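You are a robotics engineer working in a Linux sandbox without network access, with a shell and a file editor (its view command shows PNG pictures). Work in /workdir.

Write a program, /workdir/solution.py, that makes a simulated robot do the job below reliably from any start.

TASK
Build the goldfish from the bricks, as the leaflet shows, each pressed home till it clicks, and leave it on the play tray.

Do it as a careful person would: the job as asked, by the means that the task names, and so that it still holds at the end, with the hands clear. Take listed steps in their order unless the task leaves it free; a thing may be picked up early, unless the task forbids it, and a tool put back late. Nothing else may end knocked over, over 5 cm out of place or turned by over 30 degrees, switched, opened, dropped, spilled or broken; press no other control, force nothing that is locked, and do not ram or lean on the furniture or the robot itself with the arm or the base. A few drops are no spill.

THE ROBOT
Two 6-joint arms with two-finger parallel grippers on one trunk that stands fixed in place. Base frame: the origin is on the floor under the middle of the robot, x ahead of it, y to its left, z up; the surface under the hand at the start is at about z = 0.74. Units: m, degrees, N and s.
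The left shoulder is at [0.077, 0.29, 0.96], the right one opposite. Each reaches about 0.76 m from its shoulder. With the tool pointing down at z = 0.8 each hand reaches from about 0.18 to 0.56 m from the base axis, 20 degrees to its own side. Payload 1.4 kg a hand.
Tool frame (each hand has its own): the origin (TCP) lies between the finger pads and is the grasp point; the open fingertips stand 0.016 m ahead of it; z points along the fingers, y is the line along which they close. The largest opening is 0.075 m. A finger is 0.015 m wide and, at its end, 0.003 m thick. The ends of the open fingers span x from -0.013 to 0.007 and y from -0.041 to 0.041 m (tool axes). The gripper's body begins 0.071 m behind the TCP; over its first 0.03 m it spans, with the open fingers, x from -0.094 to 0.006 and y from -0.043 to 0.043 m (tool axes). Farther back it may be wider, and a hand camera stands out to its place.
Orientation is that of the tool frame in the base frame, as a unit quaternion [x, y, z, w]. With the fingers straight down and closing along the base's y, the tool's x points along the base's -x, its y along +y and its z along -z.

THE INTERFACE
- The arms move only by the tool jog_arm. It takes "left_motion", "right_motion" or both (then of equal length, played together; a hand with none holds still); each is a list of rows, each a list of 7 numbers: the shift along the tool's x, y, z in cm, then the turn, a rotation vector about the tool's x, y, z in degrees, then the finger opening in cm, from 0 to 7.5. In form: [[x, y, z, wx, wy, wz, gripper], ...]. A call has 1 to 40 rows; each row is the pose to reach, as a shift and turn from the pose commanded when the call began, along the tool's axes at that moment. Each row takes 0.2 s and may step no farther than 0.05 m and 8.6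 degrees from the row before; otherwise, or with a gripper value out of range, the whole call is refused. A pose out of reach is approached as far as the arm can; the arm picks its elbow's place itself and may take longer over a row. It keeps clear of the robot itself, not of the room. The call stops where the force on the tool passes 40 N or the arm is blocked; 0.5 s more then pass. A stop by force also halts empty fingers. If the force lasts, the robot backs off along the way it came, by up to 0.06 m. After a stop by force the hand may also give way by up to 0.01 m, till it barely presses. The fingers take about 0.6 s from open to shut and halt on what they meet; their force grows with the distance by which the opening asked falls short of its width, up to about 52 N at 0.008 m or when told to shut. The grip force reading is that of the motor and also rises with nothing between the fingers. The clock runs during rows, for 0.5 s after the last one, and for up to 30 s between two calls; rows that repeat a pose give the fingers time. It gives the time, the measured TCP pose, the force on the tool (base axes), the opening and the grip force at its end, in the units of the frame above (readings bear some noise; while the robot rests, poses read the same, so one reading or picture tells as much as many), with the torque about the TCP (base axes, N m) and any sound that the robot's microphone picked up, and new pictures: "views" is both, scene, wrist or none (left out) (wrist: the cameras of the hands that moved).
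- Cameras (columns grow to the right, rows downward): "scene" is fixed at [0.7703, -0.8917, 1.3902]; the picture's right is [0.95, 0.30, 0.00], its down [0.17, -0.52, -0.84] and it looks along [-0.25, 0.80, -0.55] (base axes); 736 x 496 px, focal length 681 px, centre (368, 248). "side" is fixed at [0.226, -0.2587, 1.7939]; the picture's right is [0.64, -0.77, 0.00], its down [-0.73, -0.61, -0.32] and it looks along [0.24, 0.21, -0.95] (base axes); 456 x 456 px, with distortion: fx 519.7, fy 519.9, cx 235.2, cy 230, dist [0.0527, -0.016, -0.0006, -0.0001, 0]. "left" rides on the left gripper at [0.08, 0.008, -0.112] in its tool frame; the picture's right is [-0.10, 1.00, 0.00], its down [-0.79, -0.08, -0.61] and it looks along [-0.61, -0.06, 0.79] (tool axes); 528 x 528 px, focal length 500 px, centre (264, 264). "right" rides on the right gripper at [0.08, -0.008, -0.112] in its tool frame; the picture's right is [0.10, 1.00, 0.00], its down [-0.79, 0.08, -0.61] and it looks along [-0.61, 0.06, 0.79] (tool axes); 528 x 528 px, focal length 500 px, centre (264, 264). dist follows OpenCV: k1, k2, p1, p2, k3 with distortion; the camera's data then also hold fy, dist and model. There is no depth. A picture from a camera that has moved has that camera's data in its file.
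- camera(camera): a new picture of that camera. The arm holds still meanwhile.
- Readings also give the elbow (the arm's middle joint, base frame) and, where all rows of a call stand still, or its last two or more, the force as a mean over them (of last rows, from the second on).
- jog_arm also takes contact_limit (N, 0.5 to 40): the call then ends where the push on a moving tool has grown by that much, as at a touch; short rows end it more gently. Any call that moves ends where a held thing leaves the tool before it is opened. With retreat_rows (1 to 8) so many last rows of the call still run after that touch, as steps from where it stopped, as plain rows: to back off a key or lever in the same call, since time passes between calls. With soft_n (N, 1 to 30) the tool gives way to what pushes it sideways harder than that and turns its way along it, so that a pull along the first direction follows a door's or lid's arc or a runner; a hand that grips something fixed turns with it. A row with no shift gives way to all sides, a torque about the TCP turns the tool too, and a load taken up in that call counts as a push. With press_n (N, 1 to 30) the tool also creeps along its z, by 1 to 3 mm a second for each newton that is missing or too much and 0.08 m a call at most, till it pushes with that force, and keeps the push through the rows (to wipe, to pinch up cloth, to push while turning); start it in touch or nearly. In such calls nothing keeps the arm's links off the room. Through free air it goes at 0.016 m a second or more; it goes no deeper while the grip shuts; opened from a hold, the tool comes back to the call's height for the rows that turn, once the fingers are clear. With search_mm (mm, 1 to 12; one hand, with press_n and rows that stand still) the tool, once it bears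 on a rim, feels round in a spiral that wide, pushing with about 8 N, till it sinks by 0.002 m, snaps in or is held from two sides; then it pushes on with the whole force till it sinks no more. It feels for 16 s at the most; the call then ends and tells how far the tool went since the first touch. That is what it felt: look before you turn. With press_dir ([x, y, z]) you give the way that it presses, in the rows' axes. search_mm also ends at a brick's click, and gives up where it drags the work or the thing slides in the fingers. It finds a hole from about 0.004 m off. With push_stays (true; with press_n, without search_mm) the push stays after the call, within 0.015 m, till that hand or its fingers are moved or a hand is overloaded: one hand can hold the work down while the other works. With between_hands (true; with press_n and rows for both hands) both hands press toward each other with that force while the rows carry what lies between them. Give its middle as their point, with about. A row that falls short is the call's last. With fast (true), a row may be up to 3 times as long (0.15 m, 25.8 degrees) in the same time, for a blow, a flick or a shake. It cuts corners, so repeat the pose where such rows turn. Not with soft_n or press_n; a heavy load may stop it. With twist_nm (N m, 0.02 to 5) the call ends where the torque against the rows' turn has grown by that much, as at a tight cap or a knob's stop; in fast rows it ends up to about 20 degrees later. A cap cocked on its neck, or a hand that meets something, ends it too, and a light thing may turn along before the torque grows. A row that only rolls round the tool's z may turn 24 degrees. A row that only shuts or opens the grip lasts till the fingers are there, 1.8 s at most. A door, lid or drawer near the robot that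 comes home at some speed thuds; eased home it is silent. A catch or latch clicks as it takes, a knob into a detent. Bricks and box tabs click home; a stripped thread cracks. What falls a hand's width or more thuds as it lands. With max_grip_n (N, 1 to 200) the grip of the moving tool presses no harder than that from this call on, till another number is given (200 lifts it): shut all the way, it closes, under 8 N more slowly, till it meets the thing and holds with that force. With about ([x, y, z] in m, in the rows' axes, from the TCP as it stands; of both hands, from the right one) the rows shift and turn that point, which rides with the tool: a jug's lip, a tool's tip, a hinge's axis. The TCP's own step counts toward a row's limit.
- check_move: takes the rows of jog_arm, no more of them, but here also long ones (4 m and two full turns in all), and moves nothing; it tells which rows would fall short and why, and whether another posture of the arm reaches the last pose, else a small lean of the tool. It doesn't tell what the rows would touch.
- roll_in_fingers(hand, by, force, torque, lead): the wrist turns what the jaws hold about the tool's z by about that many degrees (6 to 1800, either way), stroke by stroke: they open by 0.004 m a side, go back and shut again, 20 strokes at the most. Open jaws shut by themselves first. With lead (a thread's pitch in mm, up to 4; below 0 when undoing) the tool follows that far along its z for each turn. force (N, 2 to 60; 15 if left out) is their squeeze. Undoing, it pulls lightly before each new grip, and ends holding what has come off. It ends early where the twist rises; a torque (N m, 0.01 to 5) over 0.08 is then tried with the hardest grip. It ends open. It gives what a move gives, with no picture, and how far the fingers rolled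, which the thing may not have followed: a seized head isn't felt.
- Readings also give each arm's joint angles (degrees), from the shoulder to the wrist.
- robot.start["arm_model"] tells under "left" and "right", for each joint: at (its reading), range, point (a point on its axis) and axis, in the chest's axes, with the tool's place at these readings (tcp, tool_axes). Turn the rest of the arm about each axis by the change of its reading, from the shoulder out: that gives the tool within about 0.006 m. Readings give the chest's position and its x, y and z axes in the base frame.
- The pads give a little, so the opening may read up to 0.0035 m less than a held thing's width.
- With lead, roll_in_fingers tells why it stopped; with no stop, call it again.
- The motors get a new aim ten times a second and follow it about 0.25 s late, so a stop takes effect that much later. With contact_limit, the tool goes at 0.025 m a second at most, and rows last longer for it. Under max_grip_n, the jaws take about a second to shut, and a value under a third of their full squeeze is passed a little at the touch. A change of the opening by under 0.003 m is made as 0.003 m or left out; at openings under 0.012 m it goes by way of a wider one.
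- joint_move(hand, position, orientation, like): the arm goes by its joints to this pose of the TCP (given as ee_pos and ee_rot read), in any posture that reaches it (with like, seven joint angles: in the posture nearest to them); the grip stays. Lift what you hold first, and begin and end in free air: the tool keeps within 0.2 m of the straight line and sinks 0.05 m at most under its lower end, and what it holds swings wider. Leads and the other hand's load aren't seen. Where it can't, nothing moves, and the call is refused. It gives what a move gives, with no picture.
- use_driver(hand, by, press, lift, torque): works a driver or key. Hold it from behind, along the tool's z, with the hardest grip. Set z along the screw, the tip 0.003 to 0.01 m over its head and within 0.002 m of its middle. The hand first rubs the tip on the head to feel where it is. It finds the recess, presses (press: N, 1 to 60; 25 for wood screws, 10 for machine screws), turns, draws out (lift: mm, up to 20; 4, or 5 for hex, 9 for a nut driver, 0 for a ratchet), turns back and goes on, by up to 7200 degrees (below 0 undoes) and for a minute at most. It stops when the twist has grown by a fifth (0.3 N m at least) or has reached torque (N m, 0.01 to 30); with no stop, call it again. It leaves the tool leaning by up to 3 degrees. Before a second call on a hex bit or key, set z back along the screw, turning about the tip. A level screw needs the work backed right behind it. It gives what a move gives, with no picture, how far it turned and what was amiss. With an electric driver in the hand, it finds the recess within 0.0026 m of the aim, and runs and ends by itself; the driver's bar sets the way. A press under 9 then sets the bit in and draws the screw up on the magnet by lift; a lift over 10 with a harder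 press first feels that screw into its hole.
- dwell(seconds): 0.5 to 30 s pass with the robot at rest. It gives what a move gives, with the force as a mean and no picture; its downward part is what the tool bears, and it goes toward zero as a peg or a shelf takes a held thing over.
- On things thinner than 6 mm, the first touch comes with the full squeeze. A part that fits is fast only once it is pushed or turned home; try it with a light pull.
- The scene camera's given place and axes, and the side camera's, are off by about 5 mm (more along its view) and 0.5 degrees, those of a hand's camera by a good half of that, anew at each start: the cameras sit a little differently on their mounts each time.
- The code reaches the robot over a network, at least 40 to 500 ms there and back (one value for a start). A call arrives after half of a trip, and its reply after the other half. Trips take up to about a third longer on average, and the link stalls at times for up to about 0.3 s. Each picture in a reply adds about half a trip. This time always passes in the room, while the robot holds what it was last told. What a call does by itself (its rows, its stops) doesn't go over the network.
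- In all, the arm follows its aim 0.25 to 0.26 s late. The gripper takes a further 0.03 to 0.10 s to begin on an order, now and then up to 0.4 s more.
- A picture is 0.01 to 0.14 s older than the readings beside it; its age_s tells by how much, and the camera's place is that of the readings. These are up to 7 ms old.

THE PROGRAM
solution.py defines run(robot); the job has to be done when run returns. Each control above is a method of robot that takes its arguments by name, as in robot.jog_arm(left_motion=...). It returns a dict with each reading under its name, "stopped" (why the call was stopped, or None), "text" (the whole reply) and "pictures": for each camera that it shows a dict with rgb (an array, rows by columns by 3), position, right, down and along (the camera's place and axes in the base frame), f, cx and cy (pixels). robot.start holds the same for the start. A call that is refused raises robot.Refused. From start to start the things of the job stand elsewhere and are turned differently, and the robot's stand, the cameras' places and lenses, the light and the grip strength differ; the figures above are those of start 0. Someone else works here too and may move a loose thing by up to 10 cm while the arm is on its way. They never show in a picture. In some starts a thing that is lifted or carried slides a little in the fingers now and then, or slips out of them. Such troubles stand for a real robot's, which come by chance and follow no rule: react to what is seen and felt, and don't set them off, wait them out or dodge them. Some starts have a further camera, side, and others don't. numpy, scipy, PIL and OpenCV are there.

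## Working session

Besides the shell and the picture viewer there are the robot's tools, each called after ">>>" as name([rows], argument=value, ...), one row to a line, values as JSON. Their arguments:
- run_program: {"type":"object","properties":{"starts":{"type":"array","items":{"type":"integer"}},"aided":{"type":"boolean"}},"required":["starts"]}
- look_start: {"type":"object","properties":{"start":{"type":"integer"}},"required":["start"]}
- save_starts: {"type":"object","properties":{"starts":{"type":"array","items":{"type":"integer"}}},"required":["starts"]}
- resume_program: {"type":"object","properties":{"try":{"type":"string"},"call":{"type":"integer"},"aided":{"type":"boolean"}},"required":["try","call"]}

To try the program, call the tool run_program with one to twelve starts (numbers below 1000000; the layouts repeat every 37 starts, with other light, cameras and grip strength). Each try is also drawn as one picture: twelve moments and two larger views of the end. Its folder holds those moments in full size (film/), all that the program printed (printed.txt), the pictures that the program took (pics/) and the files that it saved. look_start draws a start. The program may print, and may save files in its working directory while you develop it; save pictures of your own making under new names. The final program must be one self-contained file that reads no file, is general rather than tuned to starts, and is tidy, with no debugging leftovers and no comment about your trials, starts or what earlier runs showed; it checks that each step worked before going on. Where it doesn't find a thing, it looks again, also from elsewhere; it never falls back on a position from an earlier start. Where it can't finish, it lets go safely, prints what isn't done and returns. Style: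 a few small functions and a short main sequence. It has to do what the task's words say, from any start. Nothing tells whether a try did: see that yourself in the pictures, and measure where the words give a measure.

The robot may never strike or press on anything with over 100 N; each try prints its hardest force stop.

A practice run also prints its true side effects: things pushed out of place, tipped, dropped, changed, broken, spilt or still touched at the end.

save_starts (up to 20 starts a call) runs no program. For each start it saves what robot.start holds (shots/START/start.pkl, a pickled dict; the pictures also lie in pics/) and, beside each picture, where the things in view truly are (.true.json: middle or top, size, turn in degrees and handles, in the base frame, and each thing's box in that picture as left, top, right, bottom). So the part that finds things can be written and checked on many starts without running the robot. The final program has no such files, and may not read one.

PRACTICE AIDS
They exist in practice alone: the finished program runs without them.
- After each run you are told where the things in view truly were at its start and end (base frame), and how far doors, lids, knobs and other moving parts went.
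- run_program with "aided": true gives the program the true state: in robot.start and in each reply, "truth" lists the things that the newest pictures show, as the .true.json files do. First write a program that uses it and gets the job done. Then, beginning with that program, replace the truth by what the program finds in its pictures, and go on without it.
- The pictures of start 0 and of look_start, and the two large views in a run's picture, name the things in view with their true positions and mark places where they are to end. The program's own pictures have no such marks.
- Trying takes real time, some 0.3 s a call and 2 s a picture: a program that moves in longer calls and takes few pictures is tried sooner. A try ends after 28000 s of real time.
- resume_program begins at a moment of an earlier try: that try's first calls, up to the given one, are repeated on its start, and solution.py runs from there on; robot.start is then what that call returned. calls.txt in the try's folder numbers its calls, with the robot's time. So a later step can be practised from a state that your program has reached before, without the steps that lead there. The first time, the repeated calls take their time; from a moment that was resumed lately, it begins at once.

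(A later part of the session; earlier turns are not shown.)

```bash
cd /workdir && cat src/d_plan.py src/e_scene.py
```

```text
# ---------------------------------------------------------------- planning grips

TILTS = (-12, -5, 2, 9, 16, 23, 30, 36, 42)
STEEPEST_FIT, LONGEST_LEVER, CLASP = 25, 0.009, 0.035
CAMERA, TRUNK = np.array([0.08, 0, -0.112, 1]), (0.195, 0.22)
TAIL_ROOT, HEAD_ROOT = -0.058, 0.033  # Along the base plate. A hard push beyond them may prise the fish apart.


@cache
def hand_points(shut, wide, grow):
    """Points on the gripper's body, its camera and its fingers as they open from `shut` to `wide`."""
    points = []
    for z in np.r_[16:-14:-3, -14:-60:-7] / 1000:
        flare = np.interp(-z, [-0.016, 0.014, 0.038, 0.056], [-0.0066, -0.032, -0.064, -0.083])
        thick = np.interp(-z, [-0.016, 0.0114, 0.03, 0.056], [0.0026, 0.0075, 0.0147, 0.03])
        points += [(x, side * y, z) for x in np.linspace(flare - grow, 0.006 + grow, 5)
                   for y in np.linspace(shut / 2 - 0.001, wide / 2 + thick + grow, 3) for side in (1, -1)]
    body = np.mgrid[-0.1:0.014:7j, -0.06:0.06:7j, -0.1:-0.058:2j]
    camera = np.mgrid[0.066:0.112:4j, -0.028:0.028:4j, -0.144:-0.1:4j]
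    wrist = np.mgrid[-0.12:0.03:2j, -0.075:0.075:2j, -0.18:0:1j]
    return np.vstack([points, *(grid.reshape(3, -1).T for grid in (body, camera, wrist))])


def clear_of(parts, points, grow=0.0):
    return not any(shape.touches(apply(inv(pose), points), grow) for shape, pose in parts)


def hidden_share(things, shape, pose, cameras):
    """For each camera position, how much of a brick the things hide."""
    spots = apply(pose, shape.middle + shape.extent * list(product((-0.7, 0.7), (-0.7, 0.7), [0.3])))
    return np.mean([np.any([other.hides(apply(inv(place), cameras), apply(inv(place), spot), 0.002)
                            for other, place in things], axis=0) for spot in spots], axis=0)


def blindness(scene, brick, pose, tools):
    """For each tool pose, the cost of not seeing all of the brick from there."""
    cameras = (tools @ CAMERA)[..., :3].reshape(-1, 3)
    return 12 * hidden_share(scene.things(brick), brick.shape, pose, cameras).reshape(tools.shape[:-2]) ** 2


class Grip:
    """A way to hold something: the tool's pose in the thing's axes, and how awkward that is."""

    def __init__(self, yaw, tilt, tip, width, cost, play=0.007, above=0.0):
        self.yaw, self.tilt, self.width, self.wide = yaw, tilt, width, min(width + 2 * play, WIDEST)
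        self.tip = np.array(tip) + 0.006 * abs(np.sin(np.radians(tilt))) * UP
        self.pose = frame(pointing(yaw, tilt), self.tip) @ flat(0, 0, -FINGERTIP)
        self.approach, self.by_stud, self.midway = raised(self.pose, above), above < 0, not above and tip[2] > PLATE
        self.cost = cost + min((tilt - 6) ** 2 / 400, abs(tilt - 6) / 10)

    def wear(self, options):
        """Makes this grip and those like it dearer, so that a fresh try tends to go another way."""
        for grip in [self] + [option for option in options if option.yaw == self.yaw]:
            grip.cost += 0.35


def tabulate(options, pose=np.eye(4)):
    """The tool poses and the costs of these grips on a thing at this pose."""
    return pose @ np.array([grip.pose for grip in options]), np.array([grip.cost for grip in options])


@cache
def grips(shape):
    """The ways to take an upright brick by its sides; an eye may be taken by its stud, too."""
    found = []
    for yaw in range(0, 360, 30 if shape.form == 'round' else 90):
        length, width = 2 * shape.extent[:2][::-1 if yaw % 180 else 1]
        by_lip = shape.form == 'slope' and yaw % 180
        heights = [0.0012] if shape.height == PLATE or by_lip else [0.007] if shape is EYE else [0.007, 0.011]
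        shifts = (0, -0.008, 0.008) if length > 0.04 else (0, -0.002, 0.002) if length < 0.02 else (0,)
        for tilt, height, shift in product(TILTS, heights, shifts):
            tip = turn('z', yaw) @ (shift, 0, height)
            found.append(Grip(yaw, tilt, tip, width, 0.3 * (height > 0.01) + 0.4 * (width > 0.04) + 2 * bool(by_lip)))
        if shape is EYE:
            tip = (shape.height + 0.0002) * UP
            found += [Grip(yaw, tilt, tip, 2 * STUD_RADIUS, 1.5 + abs(tilt) / 10, 0.009, -0.0035)
                      for tilt in TILTS if abs(tilt) < 20]
    return found


@cache
def odd_grips(shape):
    """The ways to take a brick by its sides from any direction, at need only by one end."""
    found = []
    for yaw, tilt in product(range(0, 360, 15 if shape.form == 'round' else 90), range(-175, 180, 8)):
        length, width = 2 * shape.extent[:2][::-1 if yaw % 180 else 1]
        height = PLATE if shape.form == 'slope' and yaw % 180 else shape.height
        way = pointing(yaw, tilt)[:, 2]
        inside = min(length / norm(way[:2]), height / abs(way[2])) / 2
        tips = [((0.012 - inside) * way, 0), ((0.006 - inside) * way, 1.5)] \
            + [((0.005 - length / 2) * unit(way * (1, 1, 0)), 3)] * (shape.form != 'round')
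        futile = 5 * (shape.height == PLATE and tilt < -110)  # Such a grip can't turn a plate over far enough.
        found += [Grip(yaw, tilt, tip + (height / 2 - 0.006 * norm(way[:2])) * UP, width, cost + futile, 0.005)
                  for tip, cost in tips]
    return found


def bears_hard_push(spot):
    return TAIL_ROOT - 0.001 < spot[0] < HEAD_ROOT


class Step:
    """One brick of the leaflet: the studs that take it, the ways off its neighbours and the grips that fit there."""

    def __init__(self, shape, place, earlier):
        self.shape, self.place, self.balks = shape, place, 0
        self.near = [(other, inv(place) @ pose) for other, pose in alone(BASE) + earlier]
        studs = np.vstack([apply(pose, np.insert(other.studs, 2, other.height, 1)) for other, pose in self.near])
        self.studs = studs[(np.abs(studs) < (*shape.extent[:2], 0.001)).all(1)]
        overhang = max(TAIL_ROOT - apply(place, self.studs.mean(0))[0], 0)
        self.centre = self.studs.mean(0) + overhang * place[0, :3]
        top = (*self.centre[:2].clip(shape.studs.min(0), shape.studs.max(0)), shape.height + STUD_HEIGHT + 0.001)
        presses = [(top, 0.0)] + [((shape.extent[0], 0, PLATE + 0.009), 0.0)] * bool(overhang) \
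            + [((-PITCH / 4, 0, PLATE), CLASP)] * (shape.form == 'slope' and not overhang)
        self.presses = [(apply(place, np.array(spot)), width) for spot, width in presses]
        flanks = shape.edges[:, :3] * (1, 1, 0) + PLATE / 2 * UP
        ways = np.array([(1, 0, 0), (-1, 0, 0), (0, 1, 0), (0, -1, 0)])
        self.leans = [lean for lean in 0.3 * np.ptp(self.studs, axis=0) * ways
                      if norm(lean) > 0.001 and bears_hard_push(apply(place, self.centre + lean))]
        level = [(other, pose) for other, pose in self.near if abs(pose[2, 3]) < 0.001]
        self.ways = ways[[not clear_of(level, flanks - 0.002 * way) for way in ways]]
        self.grips = [grip for grip in grips(shape) if grip.tilt < STEEPEST_FIT
                      and self.lever(grip) < LONGEST_LEVER and self.allows(grip, 0.001)]
        self.tools = np.array([grip.pose for grip in self.grips])
        self.drawbacks = np.array([60 * self.lever(grip) + self.tightness(grip) for grip in self.grips])

    def costs(self):
        return self.drawbacks + [grip.cost for grip in self.grips]

    def lever(self, grip):
        return norm((grip.tip - self.centre)[:2])

    def tightness(self, grip):
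        return sum(cost for margin, cost in ((0.002, 2), (0.003, 0.7)) if grip.midway and not self.allows(grip, margin))

    def allows(self, grip, margin):
        """A grip midway up a brick needs its margin downward as well."""
        return self.suits(raised(grip.pose, -margin * grip.midway), grip.width, margin)

    def suits(self, tool, width, margin=0.0):
        """Whether the hand, at this pose in the brick's axes, keeps off what is built already."""
        return clear_of(self.near, apply(tool, hand_points(width, width + 0.004, margin)))


def strain(arm, tools):
    """How awkward it is for an arm to work at each tool pose and a little above it; infinite if it can't."""
    tools = arm.as_read(tools)
    spare = np.minimum(leeway(arm.hand, tools), leeway(arm.hand, raised(tools, 0.025)) + 0.3)
    spare *= (np.abs(tools @ CAMERA)[..., :2] > TRUNK).any(-1)
    return np.interp(spare, [0.45, 1, 1.6], [7, 1, 0], left=np.inf)


def cheapest(costs):
    """The indices of the finite costs, the lowest first."""
    order = np.argsort(costs, axis=None)[:np.isfinite(costs).sum()]
    return zip(*np.unravel_index(order, np.shape(costs)))


def seat_costs(arm, step, base):
    """By grip, the cost of fitting a brick. Into a corner it has to be drawn along the plane of the arm."""
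    seat = base @ step.place
    slants = step.ways @ seat[:3, :3].T @ arm.swing(seat)[:, 0]
    crosswise = min(slants.max(initial=0), -slants.min(initial=0))
    askew = inverse(arm.hand, seat @ step.tools)[:, 4]
    return strain(arm, seat @ step.tools) + step.costs() + 15 * crosswise + (askew / 20) ** 2


def direct_costs(scene, step, pose):
    """By arm, spin and grip: the cost of taking a brick from `pose` to its seat without changing the grip."""
    sources = spins(step.shape, pose)[:, None] @ step.tools
    seats = np.array([seat_costs(arm, step, scene.base) for arm in scene.arms])
    seats[seats > seats.min() + max(3.5, 2.5 * step.balks)] = np.inf
    fussy = 6 * np.array([grip.by_stud for grip in step.grips])  # These close best across the plane of the arm.
    return np.array([strain(arm, sources) + seat + fussy * np.abs(sources[..., :3, 1] @ arm.swing(pose)[:, 0])
                     for arm, seat in zip(scene.arms, seats)])


def direct_route(scene, step, brick, pose):
    """Arm, grip and source pose for fitting the brick in one go if it lay at `pose`, or None."""
    blind = blindness(scene, brick, pose, spins(step.shape, pose)[:, None] @ step.tools)
    for hand, spin, number in cheapest(direct_costs(scene, step, pose) + np.where(blind < 5, blind, np.inf)):
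        grip, source = step.grips[number], spins(step.shape, pose)[spin]
        if scene.room_for(grip, source, brick) and scene.room_for(grip, scene.base @ step.place, brick, model=False):
            return scene.arms[hand], grip, source
    return None


def ferry_route(scene, brick, options, target):
    """Arm, grip and source pose for moving a loose brick to the target, or None."""
    tools, costs = tabulate(options)
    sources = spins(brick.shape, brick.pose)
    costs = costs + blindness(scene, brick, brick.pose, sources[:, None] @ tools)
    costs = [strain(arm, sources[:, None] @ tools) + strain(arm, target @ tools) + costs for arm in scene.arms]
    for hand, spin, number in cheapest(np.array(costs)):
        if scene.room_for(options[number], sources[spin], brick) and scene.room_for(options[number], target, brick):
            return scene.arms[hand], options[number], sources[spin]
    return None


def detour(scene, step, brick):
    """A route to a free spot from which the brick can be fitted in one go, and the pose for it there, if any."""
    stops, cramped = scene.free_places(brick, yaw_of(scene.base) + np.arange(0, brick.shape.period, 30))
    options = [grip for grip in grips(brick.shape) if norm(grip.tip[:2]) < 0.001 and not grip.by_stud]
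    tools, costs = tabulate(options)
    sources = spins(brick.shape, brick.pose)[:, None] @ tools
    blind = blindness(scene, brick, brick.pose, sources)
    fetch = [(strain(arm, sources) + blind).min(0) + costs for arm in scene.arms]
    totals = [min((cost + strain(arm, stop @ tools)).min() for arm, cost in zip(scene.arms, fetch))
              + direct_costs(scene, step, stop).min() + norm((stop - brick.pose)[:2, 3]) for stop in stops]
    for number, in cheapest(totals + cramped):
        route = ferry_route(scene, brick, options, stops[number])
        if route and direct_route(scene, step, brick, stops[number]):
            return route, stops[number]
    return None, None


def rescue_route(scene, brick):
    """Arm, grip and source pose for picking up a brick that lies awkwardly, from near its top if possible, or None."""
    options = odd_grips(brick.shape)
    tools, costs = tabulate(options, brick.pose)
    steep = tools[:, 2, 2] < -np.cos(np.radians(max(TILTS) + 3))
    costs += np.where(steep, blindness(scene, brick, brick.pose, tools), np.inf)
    for hand, number in cheapest(np.array([strain(arm, tools) + costs for arm in scene.arms])):
        if scene.room_for(options[number], brick.pose, brick):
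            return scene.arms[hand], options[number], brick.pose
    return None


def righted(load, steepest):
    """A held brick's pose over the table, as upright as this tilt of the hand allows, with the camera off the table."""
    tool = inv(load.pose)
    tilt = np.degrees(np.arctan2(-tool[2, 0], -tool[2, 2]))
    lean = frame(tool[:3, :3] @ turn('y', tilt - np.clip(tilt, -36, steepest)) @ tool[:3, :3].T)
    points = np.vstack([load.shape.edges[:, :3], apply(tool, CAMERA[:3] + (0.032, 0, 0.012))])
    return flat(*-apply(lean, load.shape.middle)[:2], -apply(lean, points)[:, 2].min()) @ lean


def parking_place(scene, arm):
    """A free pose on the tray at which the arm can set its brick down. A plate has to be tipped beyond its edge."""
    load, tool, here = arm.load, inv(arm.load.pose), arm.tool()[:3, 3]
    places, cramped = scene.free_places(load, range(0, 360, 15))
    far = 4 * norm(places[:, :3, 3] - here, axis=1) + 12 * norm(places[:, :3, 3] - ROOT[arm.hand], axis=1)
    for steepest in [60] * (load.shape.height == PLATE) + [max(TILTS)]:
        stops = places @ righted(load, steepest)
        for number, in cheapest(strain(arm, stops @ tool) + far + cramped):
            points = apply(stops[number] @ tool, hand_points(arm.width(), arm.width() + 0.014, 0.002))
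            if scene.clear(points + 0.004 * UP):
                return stops[number]
    raise Trouble(f"there is no room to set the {load.shape.name} down")


def tamping_route(scene, spot, width):
    """Arm and grip for pressing the model down at a spot, by fingertips or by its sides; None if it is covered."""
    options = [Grip(yaw, tilt, spot, width, 0, *((0.007, 0.0) if width else (0.0023, 0.005)))
               for yaw in range(0, 360, 180 if width else 30) for tilt in TILTS[1:6]]
    tools, costs = tabulate(options)
    for hand, number in cheapest(np.array([strain(arm, scene.base @ tools) + costs
                                           + 3 * norm((arm.tool() - scene.base)[:3, 3]) for arm in scene.arms])):
        if scene.room_for(options[number], scene.base):
            return scene.arms[hand], options[number]
    return None


@cache
def plate_grips(built):
    """The ways to take the base plate by a short run of its studs, or by the fish if so many bricks are built in."""
    found = [Grip(yaw, tilt, place[:3, 3] + (shift, 0, 0.009), CLASP, 2 - 15 * place[2, 3])
             for (shape, place), yaw, tilt, shift in product(LEAFLET[4:built], (0, 180), TILTS, (-0.008, 0, 0.008))
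             if shape.form == 'box' and shape.height > PLATE and len(shape.studs) > 2]
    for yaw, tilt, (x, y) in product(range(0, 360, 90), TILTS[1:7], BASE.studs):
        if (np.abs((x, y)) + np.abs(turn('z', yaw)[:2, 1]) * PITCH < BASE.extent[:2]).all():
            tip = np.array([x, y, PLATE + 0.0004]) + turn('z', yaw) @ (0.004 * np.clip(tilt / 20, -1, 1), 0, 0)
            found.append(Grip(yaw, tilt, tip, 2 * (PITCH + STUD_RADIUS), 15 * np.hypot(x, y) + abs(tilt) / 15, 0.002))
    return found


def plate_route(scene, target):
    """Arm and grip for sliding the base plate to the target, or None."""
    options = plate_grips(len(scene.built) - 1)
    tools, costs = tabulate(options)
    bricks = [(shape, pose) for shape, pose in scene.things() if shape is not BASE]
    for hand, number in cheapest(np.array([strain(arm, scene.base @ tools) + strain(arm, target @ tools) + costs
                                           for arm in scene.arms])):
        grip = options[number]
        if clear_of(bricks, apply(scene.base @ grip.pose, hand_points(grip.width, grip.wide, 0.004))) \
                and scene.room_for(grip, target, model=False):
            return scene.arms[hand], grip
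    return None


def workload(scene, steps):
    """A function that tells how much work the steps would be with the base plate at a given pose."""
    lying = [[brick.pose for brick in scene.loose if brick.shape is step.shape] for step in steps]
    fetch = [[np.min([strain(arm, spins(step.shape, pose)[:, None] @ step.tools).min(0) for pose in poses]
                     + [np.full(len(step.grips), 2.5)], axis=0) + step.costs() for step, poses in zip(steps, lying)]
             for arm in scene.arms]
    tools = np.vstack([step.place @ step.tools for step in steps])
    firsts = np.cumsum([0] + [len(step.grips) for step in steps[:-1]])

    def work(base):
        costs = np.minimum(*(np.hstack(cost) + strain(arm, base @ tools) for arm, cost in zip(scene.arms, fetch)))
        return np.minimum.reduceat(costs, firsts).clip(None, 40).sum()
    return work


# ---------------------------------------------------------------- what is where

EASEL_LEAN = np.tan(np.radians(27))


class Scene:
    """The arms, the tray, the base plate with what is built on it, and the loose bricks."""

    def __init__(self, arms, tray, base):
        self.arms, self.tray, self.base = arms, tray, base
        self.built, self.loose, self.merit = alone(BASE), [], 0.6

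    def merge(self, seen, wanted):
        """Keeps, of the known and the newly seen bricks, the surest ones that the wanted shapes allow."""
        bricks, self.loose = sorted(self.loose + seen, key=lambda brick: -brick.score), []
        for brick in bricks:
            middle = apply(brick.pose, brick.shape.middle)
            twins = [norm((known.pose - brick.pose)[:3, 3]) for known in self.loose if known.shape is brick.shape]
            if len(twins) < wanted.count(brick.shape) and min(twins, default=1) > 0.025 \
                    and self.within_reach(middle) and clear_of(self.things(), middle[None], 0.002):
                self.loose.append(brick)

    def within_reach(self, point):
        along, beyond, height = apply(inv(self.tray), point)
        half_length, half_width = TRAY_HALF
        return abs(along) < half_length + 0.12 and -half_width - 0.15 < beyond < half_width + 0.01 and height > -0.008

    def things(self, without=None, model=True):
        return [(brick.shape, brick.pose) for brick in self.loose if brick is not without] \
            + [(shape, self.base @ place) for shape, place in self.built if model]

    def clear(self, points, without=None, model=True, grow=0.0):
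        """Whether the points keep off the table, the bricks and the leaflet that leans behind the tray."""
        _, beyond, height = apply(inv(self.tray), points).T
        return height.min() > -0.006 and (beyond - height * EASEL_LEAN).max() < TRAY_HALF[1] + 0.012 \
            and clear_of(self.things(without, model), points, grow)

    def room_for(self, grip, pose, without=None, model=True):
        return self.clear(apply(pose @ grip.pose, hand_points(grip.width, grip.wide, 0.002)), without, model)

    def unhidden(self, points, cameras):
        """By camera position and point, whether the line of sight misses what is built."""
        seen = np.ones((len(cameras), len(points)), bool)
        for shape, place in self.built[1:]:
            spots, eyes = (apply(inv(self.base @ place), positions) for positions in (points, cameras))
            for number in np.flatnonzero(norm(spots, axis=1) < 0.14):
                seen[:, number] &= ~shape.hides(eyes, spots[number], 0.004)
        return seen

    def on_tray(self, points, margin):
        return (np.abs(apply(inv(self.tray), points)[:, :2]) < TRAY_HALF - margin).all()

    def free_places(self, brick, yaws):
        """Poses on the tray where the brick could lie, turned any way, and a cost for those that are cramped."""
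        radius, things = norm(brick.shape.extent[:2]), self.things(brick)
        ends = TRAY_HALF - radius - 0.022
        spots = apply(self.tray, np.mgrid[-1:1:25j, -1:1:9j, 0:1].reshape(3, -1).T * (*ends, 0))
        disc = np.vstack([circle(0, 0, 0.003, share * radius + 0.008, 16)[:, :3] for share in (0, 0.5, 1)])
        spots = [spot for spot in spots if clear_of(things, spot + disc, 0.003)]
        poses = np.reshape([flat(*spot[:2], TRAY_TOP, yaw) for spot in spots for yaw in yaws], (-1, 4, 4))
        return poses, np.repeat([not clear_of(things, spot + disc, 0.013) for spot in spots], len(yaws))

    def plate_places(self, needed):
        """Poses to which the base plate can slide straight over the tray, with the model off the needed points."""
        rim = BASE.edges[BASE.edges[:, 2] == 0][::4, :3] + 0.003 * UP
        loose = self.things(model=False)
        for along, across, yaw in product(np.arange(-9, 10) * 0.02, np.arange(-12, 13) * 0.012, range(-30, 31, 10)):
            shift = self.tray[:3, :2] @ (along, across)
            way = [flat(*self.base[:3, 3] + share * shift, yaw_of(self.base) + share * yaw)
                   for share in (1, 0.75, 0.5, 0.25)[:3 + (norm(shift) > 0.12)]]
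            if self.on_tray(apply(way[0], BASE.corners), 0.018) \
                    and clear_of(self.built, apply(inv(way[0]), needed), 0.012) \
                    and clear_of(loose, np.vstack([apply(pose, rim) for pose in way]), 0.016):
                yield way[0]
```

```bash
cd /workdir && cat src/f_job.py src/g_handle.py
```

```text
# ---------------------------------------------------------------- moving about and looking around

SURE = 0.42


class Job:
    """The robot's two arms, of which one works at a time, and what they know of the table."""

    def __init__(self, robot):
        self.robot, self.arms = robot, [Arm(robot, hand) for hand in HANDS]
        self.steps = [Step(*part, LEAFLET[:number]) for number, part in enumerate(LEAFLET)]
        self.scene, self.arm, self.chance = None, self.arms[0], np.random.default_rng(0)
        self.ready, self.excused, self.spot = False, 0, np.zeros(3)

    def done(self):
        return self.steps[:len(self.scene.built) - 1 if self.scene else 0]

    def left_to_do(self):
        return self.steps[len(self.done()):]

    def wanted(self):
        return [step.shape for step in self.left_to_do()]

    def unclicked(self):
        """How many of the bricks that are built in weren't heard to click, or have popped loose since."""
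        return len(self.done()) - sum(arm.clicks for arm in self.arms)

    def next_step(self):
        """The leaflet leaves the order of the eyes free, so the one that is easier to fit last goes last."""
        number, earlier = len(self.done()), self.scene.built[1:]
        if self.wanted()[:2] == [EYE, EYE]:
            pairs = [(Step(*a, earlier), Step(*b, earlier + [a])) for a, b in permutations(LEAFLET[number:number + 2])]
            self.steps[number:number + 2] = min(pairs, key=lambda pair: min(
                seat_costs(arm, pair[1], self.scene.base).min() for arm in self.arms))
        return self.steps[number]

    def use(self, arm):
        """Changes to this arm. A stop of the other one may have shifted its commanded pose meanwhile."""
        if arm is not self.arm:
            travel(self.scene, self.arm, resting(self.arm.hand), look=False)
            self.arm, arm.adrift = arm, True
        return arm

    def overview(self):
        return View(self.robot.camera(camera='scene')['pictures']['scene'])


def resting(hand, aside=50):
    bearing = aside if hand == 'left' else -aside
    return frame(pointing(bearing, 0), ROOT[hand] + turn('z', bearing) @ (0.23, 0, 0))


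def travel(scene, arm, goal, opening=None, look=True):
    """Takes the hand up, across and down to the goal, no higher than what stands in the way demands."""
    if arm.adrift:
        arm.reset()
    start, points = arm.tool(), hand_points(0.0, WIDEST, 0.0)
    if arm.load:
        points = np.vstack([points, apply(arm.load.pose, arm.load.shape.edges[::3, :3])])
    for level in np.arange(min(start[2, 3], goal[2, 3]), 1.0, 0.012).tolist() + [1.0]:
        way = [arm.joints_for(raised(pose, max(level - pose[2, 3], 0))) for pose in (start, goal)]
        if all(scene.clear(apply(arm.tool(joints), points), grow=0.011) for joints in between(arm.hand, *way, 0.014)):
            break
    path = [joints for joints, pose in zip(way, (start, goal)) if level > pose[2, 3] + 0.002]
    arm.glide(path + [arm.joints_for(goal)], opening, look)
    short = untwist(inv(forward(arm.hand, arm.command)) @ arm.reading())
    if norm(short[:3]) > 0.025 or norm(short[3:]) > 0.1:
        arm.adrift = True
        raise Trouble(f"the {arm.hand} arm didn't get where it was sent")


@cache
def lookouts(hand):
    """Tool poses well above the bricks from which the hand's camera sees the table."""
    grid = product(range(-60, 61, 12), (0.16, 0.22, 0.28, 0.34, 0.4, 0.46), (-0.065, -0.015), range(-60, 61, 30),
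                   (-15, 0, 15, 30))
    poses = np.array([frame(pointing(bearing + aside, tilt), ROOT[hand] + turn('z', bearing) @ (out, 0, height))
                      for bearing, out, height, aside, tilt in grid])
    return poses[(leeway(hand, poses) > 0.8) & (inverse(hand, poses)[:, 1] > -10)]


def overlook(job, points, weights, arms):
    """The view from a lookout, seldom the same, that shows much of the weighted points; also how well it shows each."""
    options = []
    for arm in arms:
        poses = lookouts(arm.hand)
        blank, into = View(job.robot.start['pictures'][arm.hand]), inv(poses @ arm.mount)
        blank.cover_hand(arm.mount, arm.width() if arm.load else WIDEST)
        local = points @ into[:, :3, :3].transpose(0, 2, 1) + into[:, None, :3, 3]
        window = cv2.distanceTransform(blank.free, cv2.DIST_L2, 3)
        margin = sample(window, blank.pixels(local)) * local[..., 2] / blank.focal
        shown = np.interp(margin, [0.006, 0.028], [0, 1]) * np.interp(norm(local, axis=2), [0.34, 0.56], [1, 0])
        shown *= job.scene.unhidden(points, (poses @ CAMERA)[:, :3])
        worth = shown @ weights * job.chance.uniform(0.85, 1, len(poses)) * (1 if arm is job.arm else 0.7)
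        best = next(number for number in np.argsort(-worth)
                    if job.scene.clear(apply(raised(poses[number], -0.03), hand_points(0.0, WIDEST, 0.0))))
        options.append((worth[best], arm, poses[best], shown[best]))
    _, arm, pose, shown = max(options, key=lambda option: option[0])
    travel(job.scene, job.use(arm), pose, None if arm.load else WIDEST)
    return arm.view(), shown


def locate_model(job, arm):
    """Finds the base plate with this arm's camera, helped by the fixed one, and levels the arm on it."""
    scene = job.scene
    for _ in range(5):
        studs = apply(scene.base, np.insert(BASE.studs, 2, PLATE, 1))
        view, _ = overlook(job, studs, np.ones(len(studs)), [arm])
        pose, merit = find_model(view, scene.tray, scene.built, scene.base, arm.carried())
        if merit > SURE and lean_of(pose) < 10:
            unmoved = not job.ready and abs(yaw_of(inv(scene.base) @ pose)) < 7
            scene.base = arm.level(pose, yaw_of(scene.base) if unmoved else None)
            return scene.base
        view = job.overview()
        pose, merit = find_model(view, scene.tray, scene.built, scene.base)
        scene.base = view.grounded(pose) if merit > 0.25 else scene.base
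    raise Trouble("the base plate isn't to be seen")


def missing(job, least):
    """The shapes of which too few loose bricks are known with at least this score."""
    sure = [brick.shape for brick in job.scene.loose if brick.score > least]
    return [shape for shape in dict.fromkeys(job.wanted()) if sure.count(shape) < job.wanted().count(shape)]


def note_bricks(job, view):
    """Adds the loose bricks that a picture shows upright on the table to what is known."""
    scene, masks = job.scene, colour_masks(view, job.scene.tray)
    for shape, place in scene.built[1:]:
        masks[shape.colour] &= 1 - silhouette(view, apply(scene.base @ place, shape.edges[:, :3]), 10)
    seen = [Brick(brick.shape, on_table(brick.pose), brick.score) for colour, mask in masks.items()
            for brick in detect(view, mask, [shape for shape in dict.fromkeys(job.wanted()) if shape.colour == colour])]
    plate = [(BASE, scene.base)]
    scene.merge([brick for brick in seen if clear_of(plate, brick.pose[None, :3, 3], 0.004)], job.wanted())


def note_stray(job, view, shape):
    """Looks in a picture for a brick that may have fallen over or onto something."""
    scene, masks = job.scene, colour_masks(view, job.scene.tray)
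    base, merit = fit_model(view, masks, scene.built, scene.base)
    things = [(other, (base if merit > SURE else scene.base) @ place) for other, place in scene.built] \
        + [(brick.shape, fit(view, alone(brick.shape), brick.pose, HELD, reach=20)[0])
           for brick in scene.loose if brick.score > 0.7 or brick.shape is not shape]
    scene.merge(list(detect_stray(view, masks[shape.colour], shape, things)), job.wanted())


def survey(job, near=(), stray=None):
    """Looks over the tray and around it, first near the given points, until all bricks or the stray one are found."""
    grid = np.mgrid[-0.42:0.42:29j, -0.27:0.12:14j, 0:1].reshape(3, -1).T
    points, weights = apply(job.scene.tray, grid), np.where((np.abs(grid[:, :2]) < TRAY_HALF).all(1), 1, 0.04)
    if near:
        weights = np.sqrt(weights) * sum(np.exp(-norm((points - spot)[:, :2], axis=1) / 0.05) for spot in near)
    for count in range(14):
        view, shown = overlook(job, points, weights, job.arms)
        weights *= 1 - 0.85 * shown
        note_bricks(job, view)
        if stray in missing(job, 0.7):
            note_stray(job, view, stray)
        if not any(stray in (shape, None) for shape in missing(job, 0.7 - 0.012 * count)):
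            return


def find_work(job):
    """The tray and the base plate as the fixed camera shows them; if it doesn't, the arms turn out of its way."""
    view = View(job.robot.start['pictures']['scene'])
    for aside, least in ((50, 1), (100, 1), (25, 0.9), (75, 0.8), (50, 0.7)):
        tray, clear = find_tray(view)
        base, merit = find_model(view, tray, alone(BASE), tray)
        if min(clear / 0.48, merit / 0.28) > least:
            return tray, view.grounded(base)
        for arm in job.arms:
            arm.glide([arm.joints_for(resting(arm.hand, aside))])
        view = job.overview()
    raise Trouble("the tray with the base plate isn't to be seen")


def prepare(job):
    """Finds the cameras' places on the hands, the tray and the base plate, and makes both arms agree on that."""
    for arm in job.arms:
        first = calibrate(View(job.robot.start['pictures'][arm.hand]), Arm(job.robot, arm.hand).reading(), WIDEST)
        arm.reset()
        arm.glide([arm.joints_for(resting(arm.hand))], WIDEST, look=True)
        second = calibrate(View(arm.reply['pictures'][arm.hand]), arm.reading(), arm.width())
        arm.mount = max(first, second, key=merit_of)[0]
    scene = job.scene = Scene(job.arms, *find_work(job))
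    fixed, left, right = [scene.base[:3, 3]] + [locate_model(job, arm)[:3, 3] for arm in job.arms]
    apart, shift = ((gap if norm(gap) < 0.04 else 0 * gap) for gap in (right - left, left - fixed))
    job.arms[0].offset += apart / 2
    job.arms[1].offset -= apart / 2
    scene.base, scene.tray = frame(pos=-apart / 2) @ scene.base, frame(pos=shift + apart / 2) @ scene.tray
    job.ready = True


# ---------------------------------------------------------------- taking and putting down

def see_brick(scene, view, brick, pose, wide):
    """Where a loose brick lies that is expected near a pose, in plain view or partly behind other things."""
    shape, masks, things = brick.shape, colour_masks(view, scene.tray), scene.things(brick)
    around = [(other, frame(pos=(pose - brick.pose)[:3, 3]) @ place) for other, place in things]
    doubt, reach = (LOOSE, 90) if brick.astray() else (LYING, 55)
    for others in ([], around):
        if wide:
            seen, merit = fit_brick(view, shape, pose, doubt, others, reach=reach, yaws=range(-8, 9, 4), depths=DEPTHS)
        else:
            seen, merit = fit(view, alone(shape), pose, doubt, others, reach=20)
        least = 0.36 if likeness(view, masks, alone(shape), seen, others) > 0 else 1 if others else SURE
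        if merit > least and clear_of(things, apply(seen, shape.middle[None])):
            return seen
    if not wide and hidden_share(around, shape, pose, view.pose[None, :3, 3]) > 0.4:
        return pose
    raise Trouble(f"the {shape.name} isn't where it was")


def see_load(arm, view, others=()):
    """Measures how the held brick sits in the fingers; it may have slid or turned there."""
    load, parts = arm.load, alone(arm.load.shape)
    pose, merit = fit(view, parts, arm.tool() @ load.pose, HELD, others, reach=12)
    if merit < 0.85 * load.score:
        guesses = [arm.tool() @ frame(turn('y', angle)) @ load.pose for angle in range(-24, 25, 8)]
        hits = [(pose, merit)] + [fit(view, parts, guess, LOOSE, others, 35, depths=DEPTHS) for guess in guesses]
        pose, merit = fit_brick(view, load.shape, max(hits, key=merit_of)[0], HELD, others)
    if merit < 0.3 or arm.width() < 0.004:
        raise Trouble(f"the {load.shape.name} isn't seen in the fingers")
    load.pose, load.score = inv(arm.tool()) @ pose, merit
    return pose


def follow_load(arm, view, others):
    """Like `see_load`; but the distance from the camera, which is hard to see, changes only as far as a slide shows."""
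    load, pose = arm.load, arm.tool() @ arm.load.pose
    sight = frame(view.pose[:3, :3], apply(pose, load.shape.height * UP))
    seen, merit = fit(view, [(load.shape, inv(sight) @ pose)], sight, ACROSS_SIGHT, others, reach=8)
    if merit < 0.88 * load.score or norm((seen - sight)[:3, 3]) > 0.0005:
        seen, ray = see_load(arm, view, others) @ inv(pose) @ sight, unit((sight - view.pose)[:3, 3])
        moved = (seen - sight)[:3, 3]
        limit = 2 * norm(np.cross(moved, ray))
        seen[:3, 3] += ray * (np.clip(moved @ ray, -limit, limit) - moved @ ray)
    load.pose, load.score = inv(arm.tool()) @ seen @ inv(sight) @ pose, max(load.score * 0.97, (merit + load.score) / 2)
    return arm.tool() @ load.pose


def see_model(scene, view, others=(), guesses=()):
    """Where the base plate is: near one of the guesses, near its last pose, or anywhere else in the picture."""
    pose, merit, masks = None, 0.0, colour_masks(view, scene.tray)
    for guess in [*guesses, scene.base]:
        pose, merit = max((pose, merit), fit_model(view, masks, scene.built, guess, others), key=merit_of)
        if merit > 0.9 * scene.merit:
            break
    else:
        found, better = find_model(view, scene.tray, scene.built, [*guesses, scene.base][0], others)
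        pose, merit = (found, better) if better > 1.1 * merit else (pose, merit)
    if merit < SURE and (merit < 0.34 or likeness(view, masks, scene.built, pose, others, fuss=5) <= 0):
        raise Trouble("the base plate isn't where it was")
    scene.merit = merit
    return pose


def straddle(scene, arm, grip, pose, see, good=lambda tool: True):
    """Brings the open fingers round a thing, again if they don't stand well; returns its pose."""
    travel(scene, arm, raised(pose @ grip.approach, 0.04), grip.wide)
    pose, bias = see(arm.view(), pose, True), np.zeros(3)
    for attempt in range(6):
        goal = frame(pos=bias) @ squared(pose) @ grip.approach
        arm.move(*[raised(arm.tool(), 0.025)] * (attempt > 0), raised(goal, 0.022), goal, look=True)
        pose = see(arm.view(), pose, False)
        miss = (pose @ grip.approach - arm.tool())[:3, 3]
        slack = 0.0015 + 0.0004 * attempt
        if norm(miss[:2]) < 2 * slack and -slack < miss[2] < 0.004 and (good(inv(pose) @ arm.tool()) or attempt > 3):
            return pose
        bias = np.clip(bias + 0.6 * miss, -0.004, 0.004)
    raise Trouble("the fingers didn't get round the brick")


def feel_for_stud(arm):
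    """Centres an eye between the fingers, raises them till they can close over its body, and rests them on that."""
    start = arm.tool()
    for rise in (0.008, 0.014):
        if arm.grip(0.013) < 0.0138:
            break
        arm.grip(0.022)
        arm.move(raised(start, rise))
    out, _, up = arm.axes() @ (start - arm.tool())[:3, 3]
    arm.opening = 0.013
    arm.bear(apply(arm.tool(), FINGERTIP * UP), (out, up - 0.002), (0, -1.5))


def take(job, brick, route, good=lambda tool: True):
    """Picks a loose brick up. `good` tells whether a tool pose, in the brick's axes, will do."""
    scene, (arm, grip, source) = job.scene, route
    grip.wear(grips(brick.shape))
    try:
        brick.pose = straddle(scene, job.use(arm), grip, source,
                              lambda view, pose, wide: see_brick(scene, view, brick, pose, wide), good)
    finally:
        scene.loose.remove(brick)
    if grip.by_stud:
        feel_for_stud(arm)
    if not -0.004 < arm.grip(0) - grip.width < 0.002:
        raise Trouble(f"the {brick.shape.name} wasn't gripped squarely")
    load = arm.load = Brick(brick.shape, inv(grip.pose) if grip.by_stud else inv(arm.tool()) @ brick.pose, 0.55)
    arm.glide([arm.joints_for(raised(arm.tool(), 0.03))], look=True)
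    see_load(arm, arm.view())
    if grip.by_stud:
        ray = (load.pose - arm.mount)[:3, 3]
        load.pose[:3, 3] -= ray * ((grip.pose @ load.pose)[2, 3] + 0.0004) / (grip.pose[2, :3] @ ray)
    return arm


def let_go(scene, arm):
    """Opens the fingers as far as there is room and lifts the hand clear."""
    width, tool = arm.width(), arm.tool()
    near = [(shape, pose) for shape, pose in scene.things() if shape is not BASE]
    room = [gap for gap in (0.014, 0.009)
            if clear_of(near, apply(tool, hand_points(width + 0.005, width + gap, 0.0)))]
    arm.load = None
    arm.grip(width + max(room + [0.005]))
    arm.move(raised(arm.tool(), 0.035), look=True)


def put_down(scene, arm, pose):
    """Sets the held brick down on the tray at this pose."""
    travel(scene, arm, raised(pose @ inv(arm.load.pose), 0.03))
    with suppress(Trouble):
        see_load(arm, arm.view())
    arm.move(raised(pose @ inv(arm.load.pose), -0.004))
    brick = Brick(*arm.carried()[0])
    let_go(scene, arm)
    leant = lean_of(brick.pose) > 5
    brick.pose = on_table(see_brick(scene, arm.view(), brick, on_table(brick.pose) if leant else brick.pose, leant))
    scene.loose.append(brick)
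    return brick


def reach_model(job, arm, grip):
    """Brings the fingers to a place on the base plate or on what is built."""
    scene = job.scene
    scene.base = straddle(scene, job.use(arm), grip, scene.base,
                          lambda view, pose, _: see_model(scene, view, guesses=[pose]))


def shift_plate(job, needed=np.empty((0, 3))):
    """Slides the base plate over the tray, off the needed points or to where the arms can work on it much better."""
    scene, work = job.scene, workload(job.scene, job.left_to_do())
    turns = 2 if len(scene.built) == 1 else 1
    scene.base = min(spins(BASE, scene.base)[:turns], key=work)
    now = np.inf if len(needed) else work(scene.base)
    places = sorted(((min(map(work, spins(BASE, pose)[:turns])) + 60 * norm((pose - scene.base)[:2, 3]), pose)
                     for pose in scene.plate_places(needed)), key=lambda place: place[0])
    for cost, target in places[:30]:
        route = cost < now - 4 - len(job.done()) / 2 and plate_route(scene, target)
        if route:
            break
    else:
        return
    arm, grip = route
    grip.wear(plate_grips(len(job.done())))
    reach_model(job, arm, grip)
    arm.grip(0)
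    held = inv(arm.tool()) @ scene.base
    way = [flat(*(scene.base + share * (target - scene.base))[:3, 3],
                yaw_of(scene.base) + share * wrap(yaw_of(target) - yaw_of(scene.base))) for share in (0, 0.5, 1)]
    arm.move(*[raised(pose, 0.004) @ inv(held) for pose in way], raised(target, -0.003) @ inv(held))
    scene.base = arm.tool() @ held
    arm.grip(grip.wide)
    arm.move(raised(arm.tool(), 0.045), look=True)
    scene.base = min(spins(BASE, see_model(scene, arm.view()))[:turns], key=work)


def make_room(job, brick):
    """Moves away what keeps the hand from a brick; returns a route for picking that up, or None."""
    scene, route = job.scene, rescue_route(Scene(job.arms, job.scene.tray, np.eye(4)), brick)
    if not route:
        return None
    needed = apply(brick.pose @ route[1].pose, hand_points(route[1].width, route[1].wide, 0.002))
    for other in list(scene.loose):
        route = other is not brick and not clear_of([(other.shape, other.pose)], needed) and rescue_route(scene, other)
        if route:
            arm = take(job, other, route)
            put_down(scene, arm, parking_place(scene, arm))
    if not clear_of(scene.built, apply(inv(scene.base), needed)):
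        shift_plate(job, needed)
    return rescue_route(scene, brick)
```

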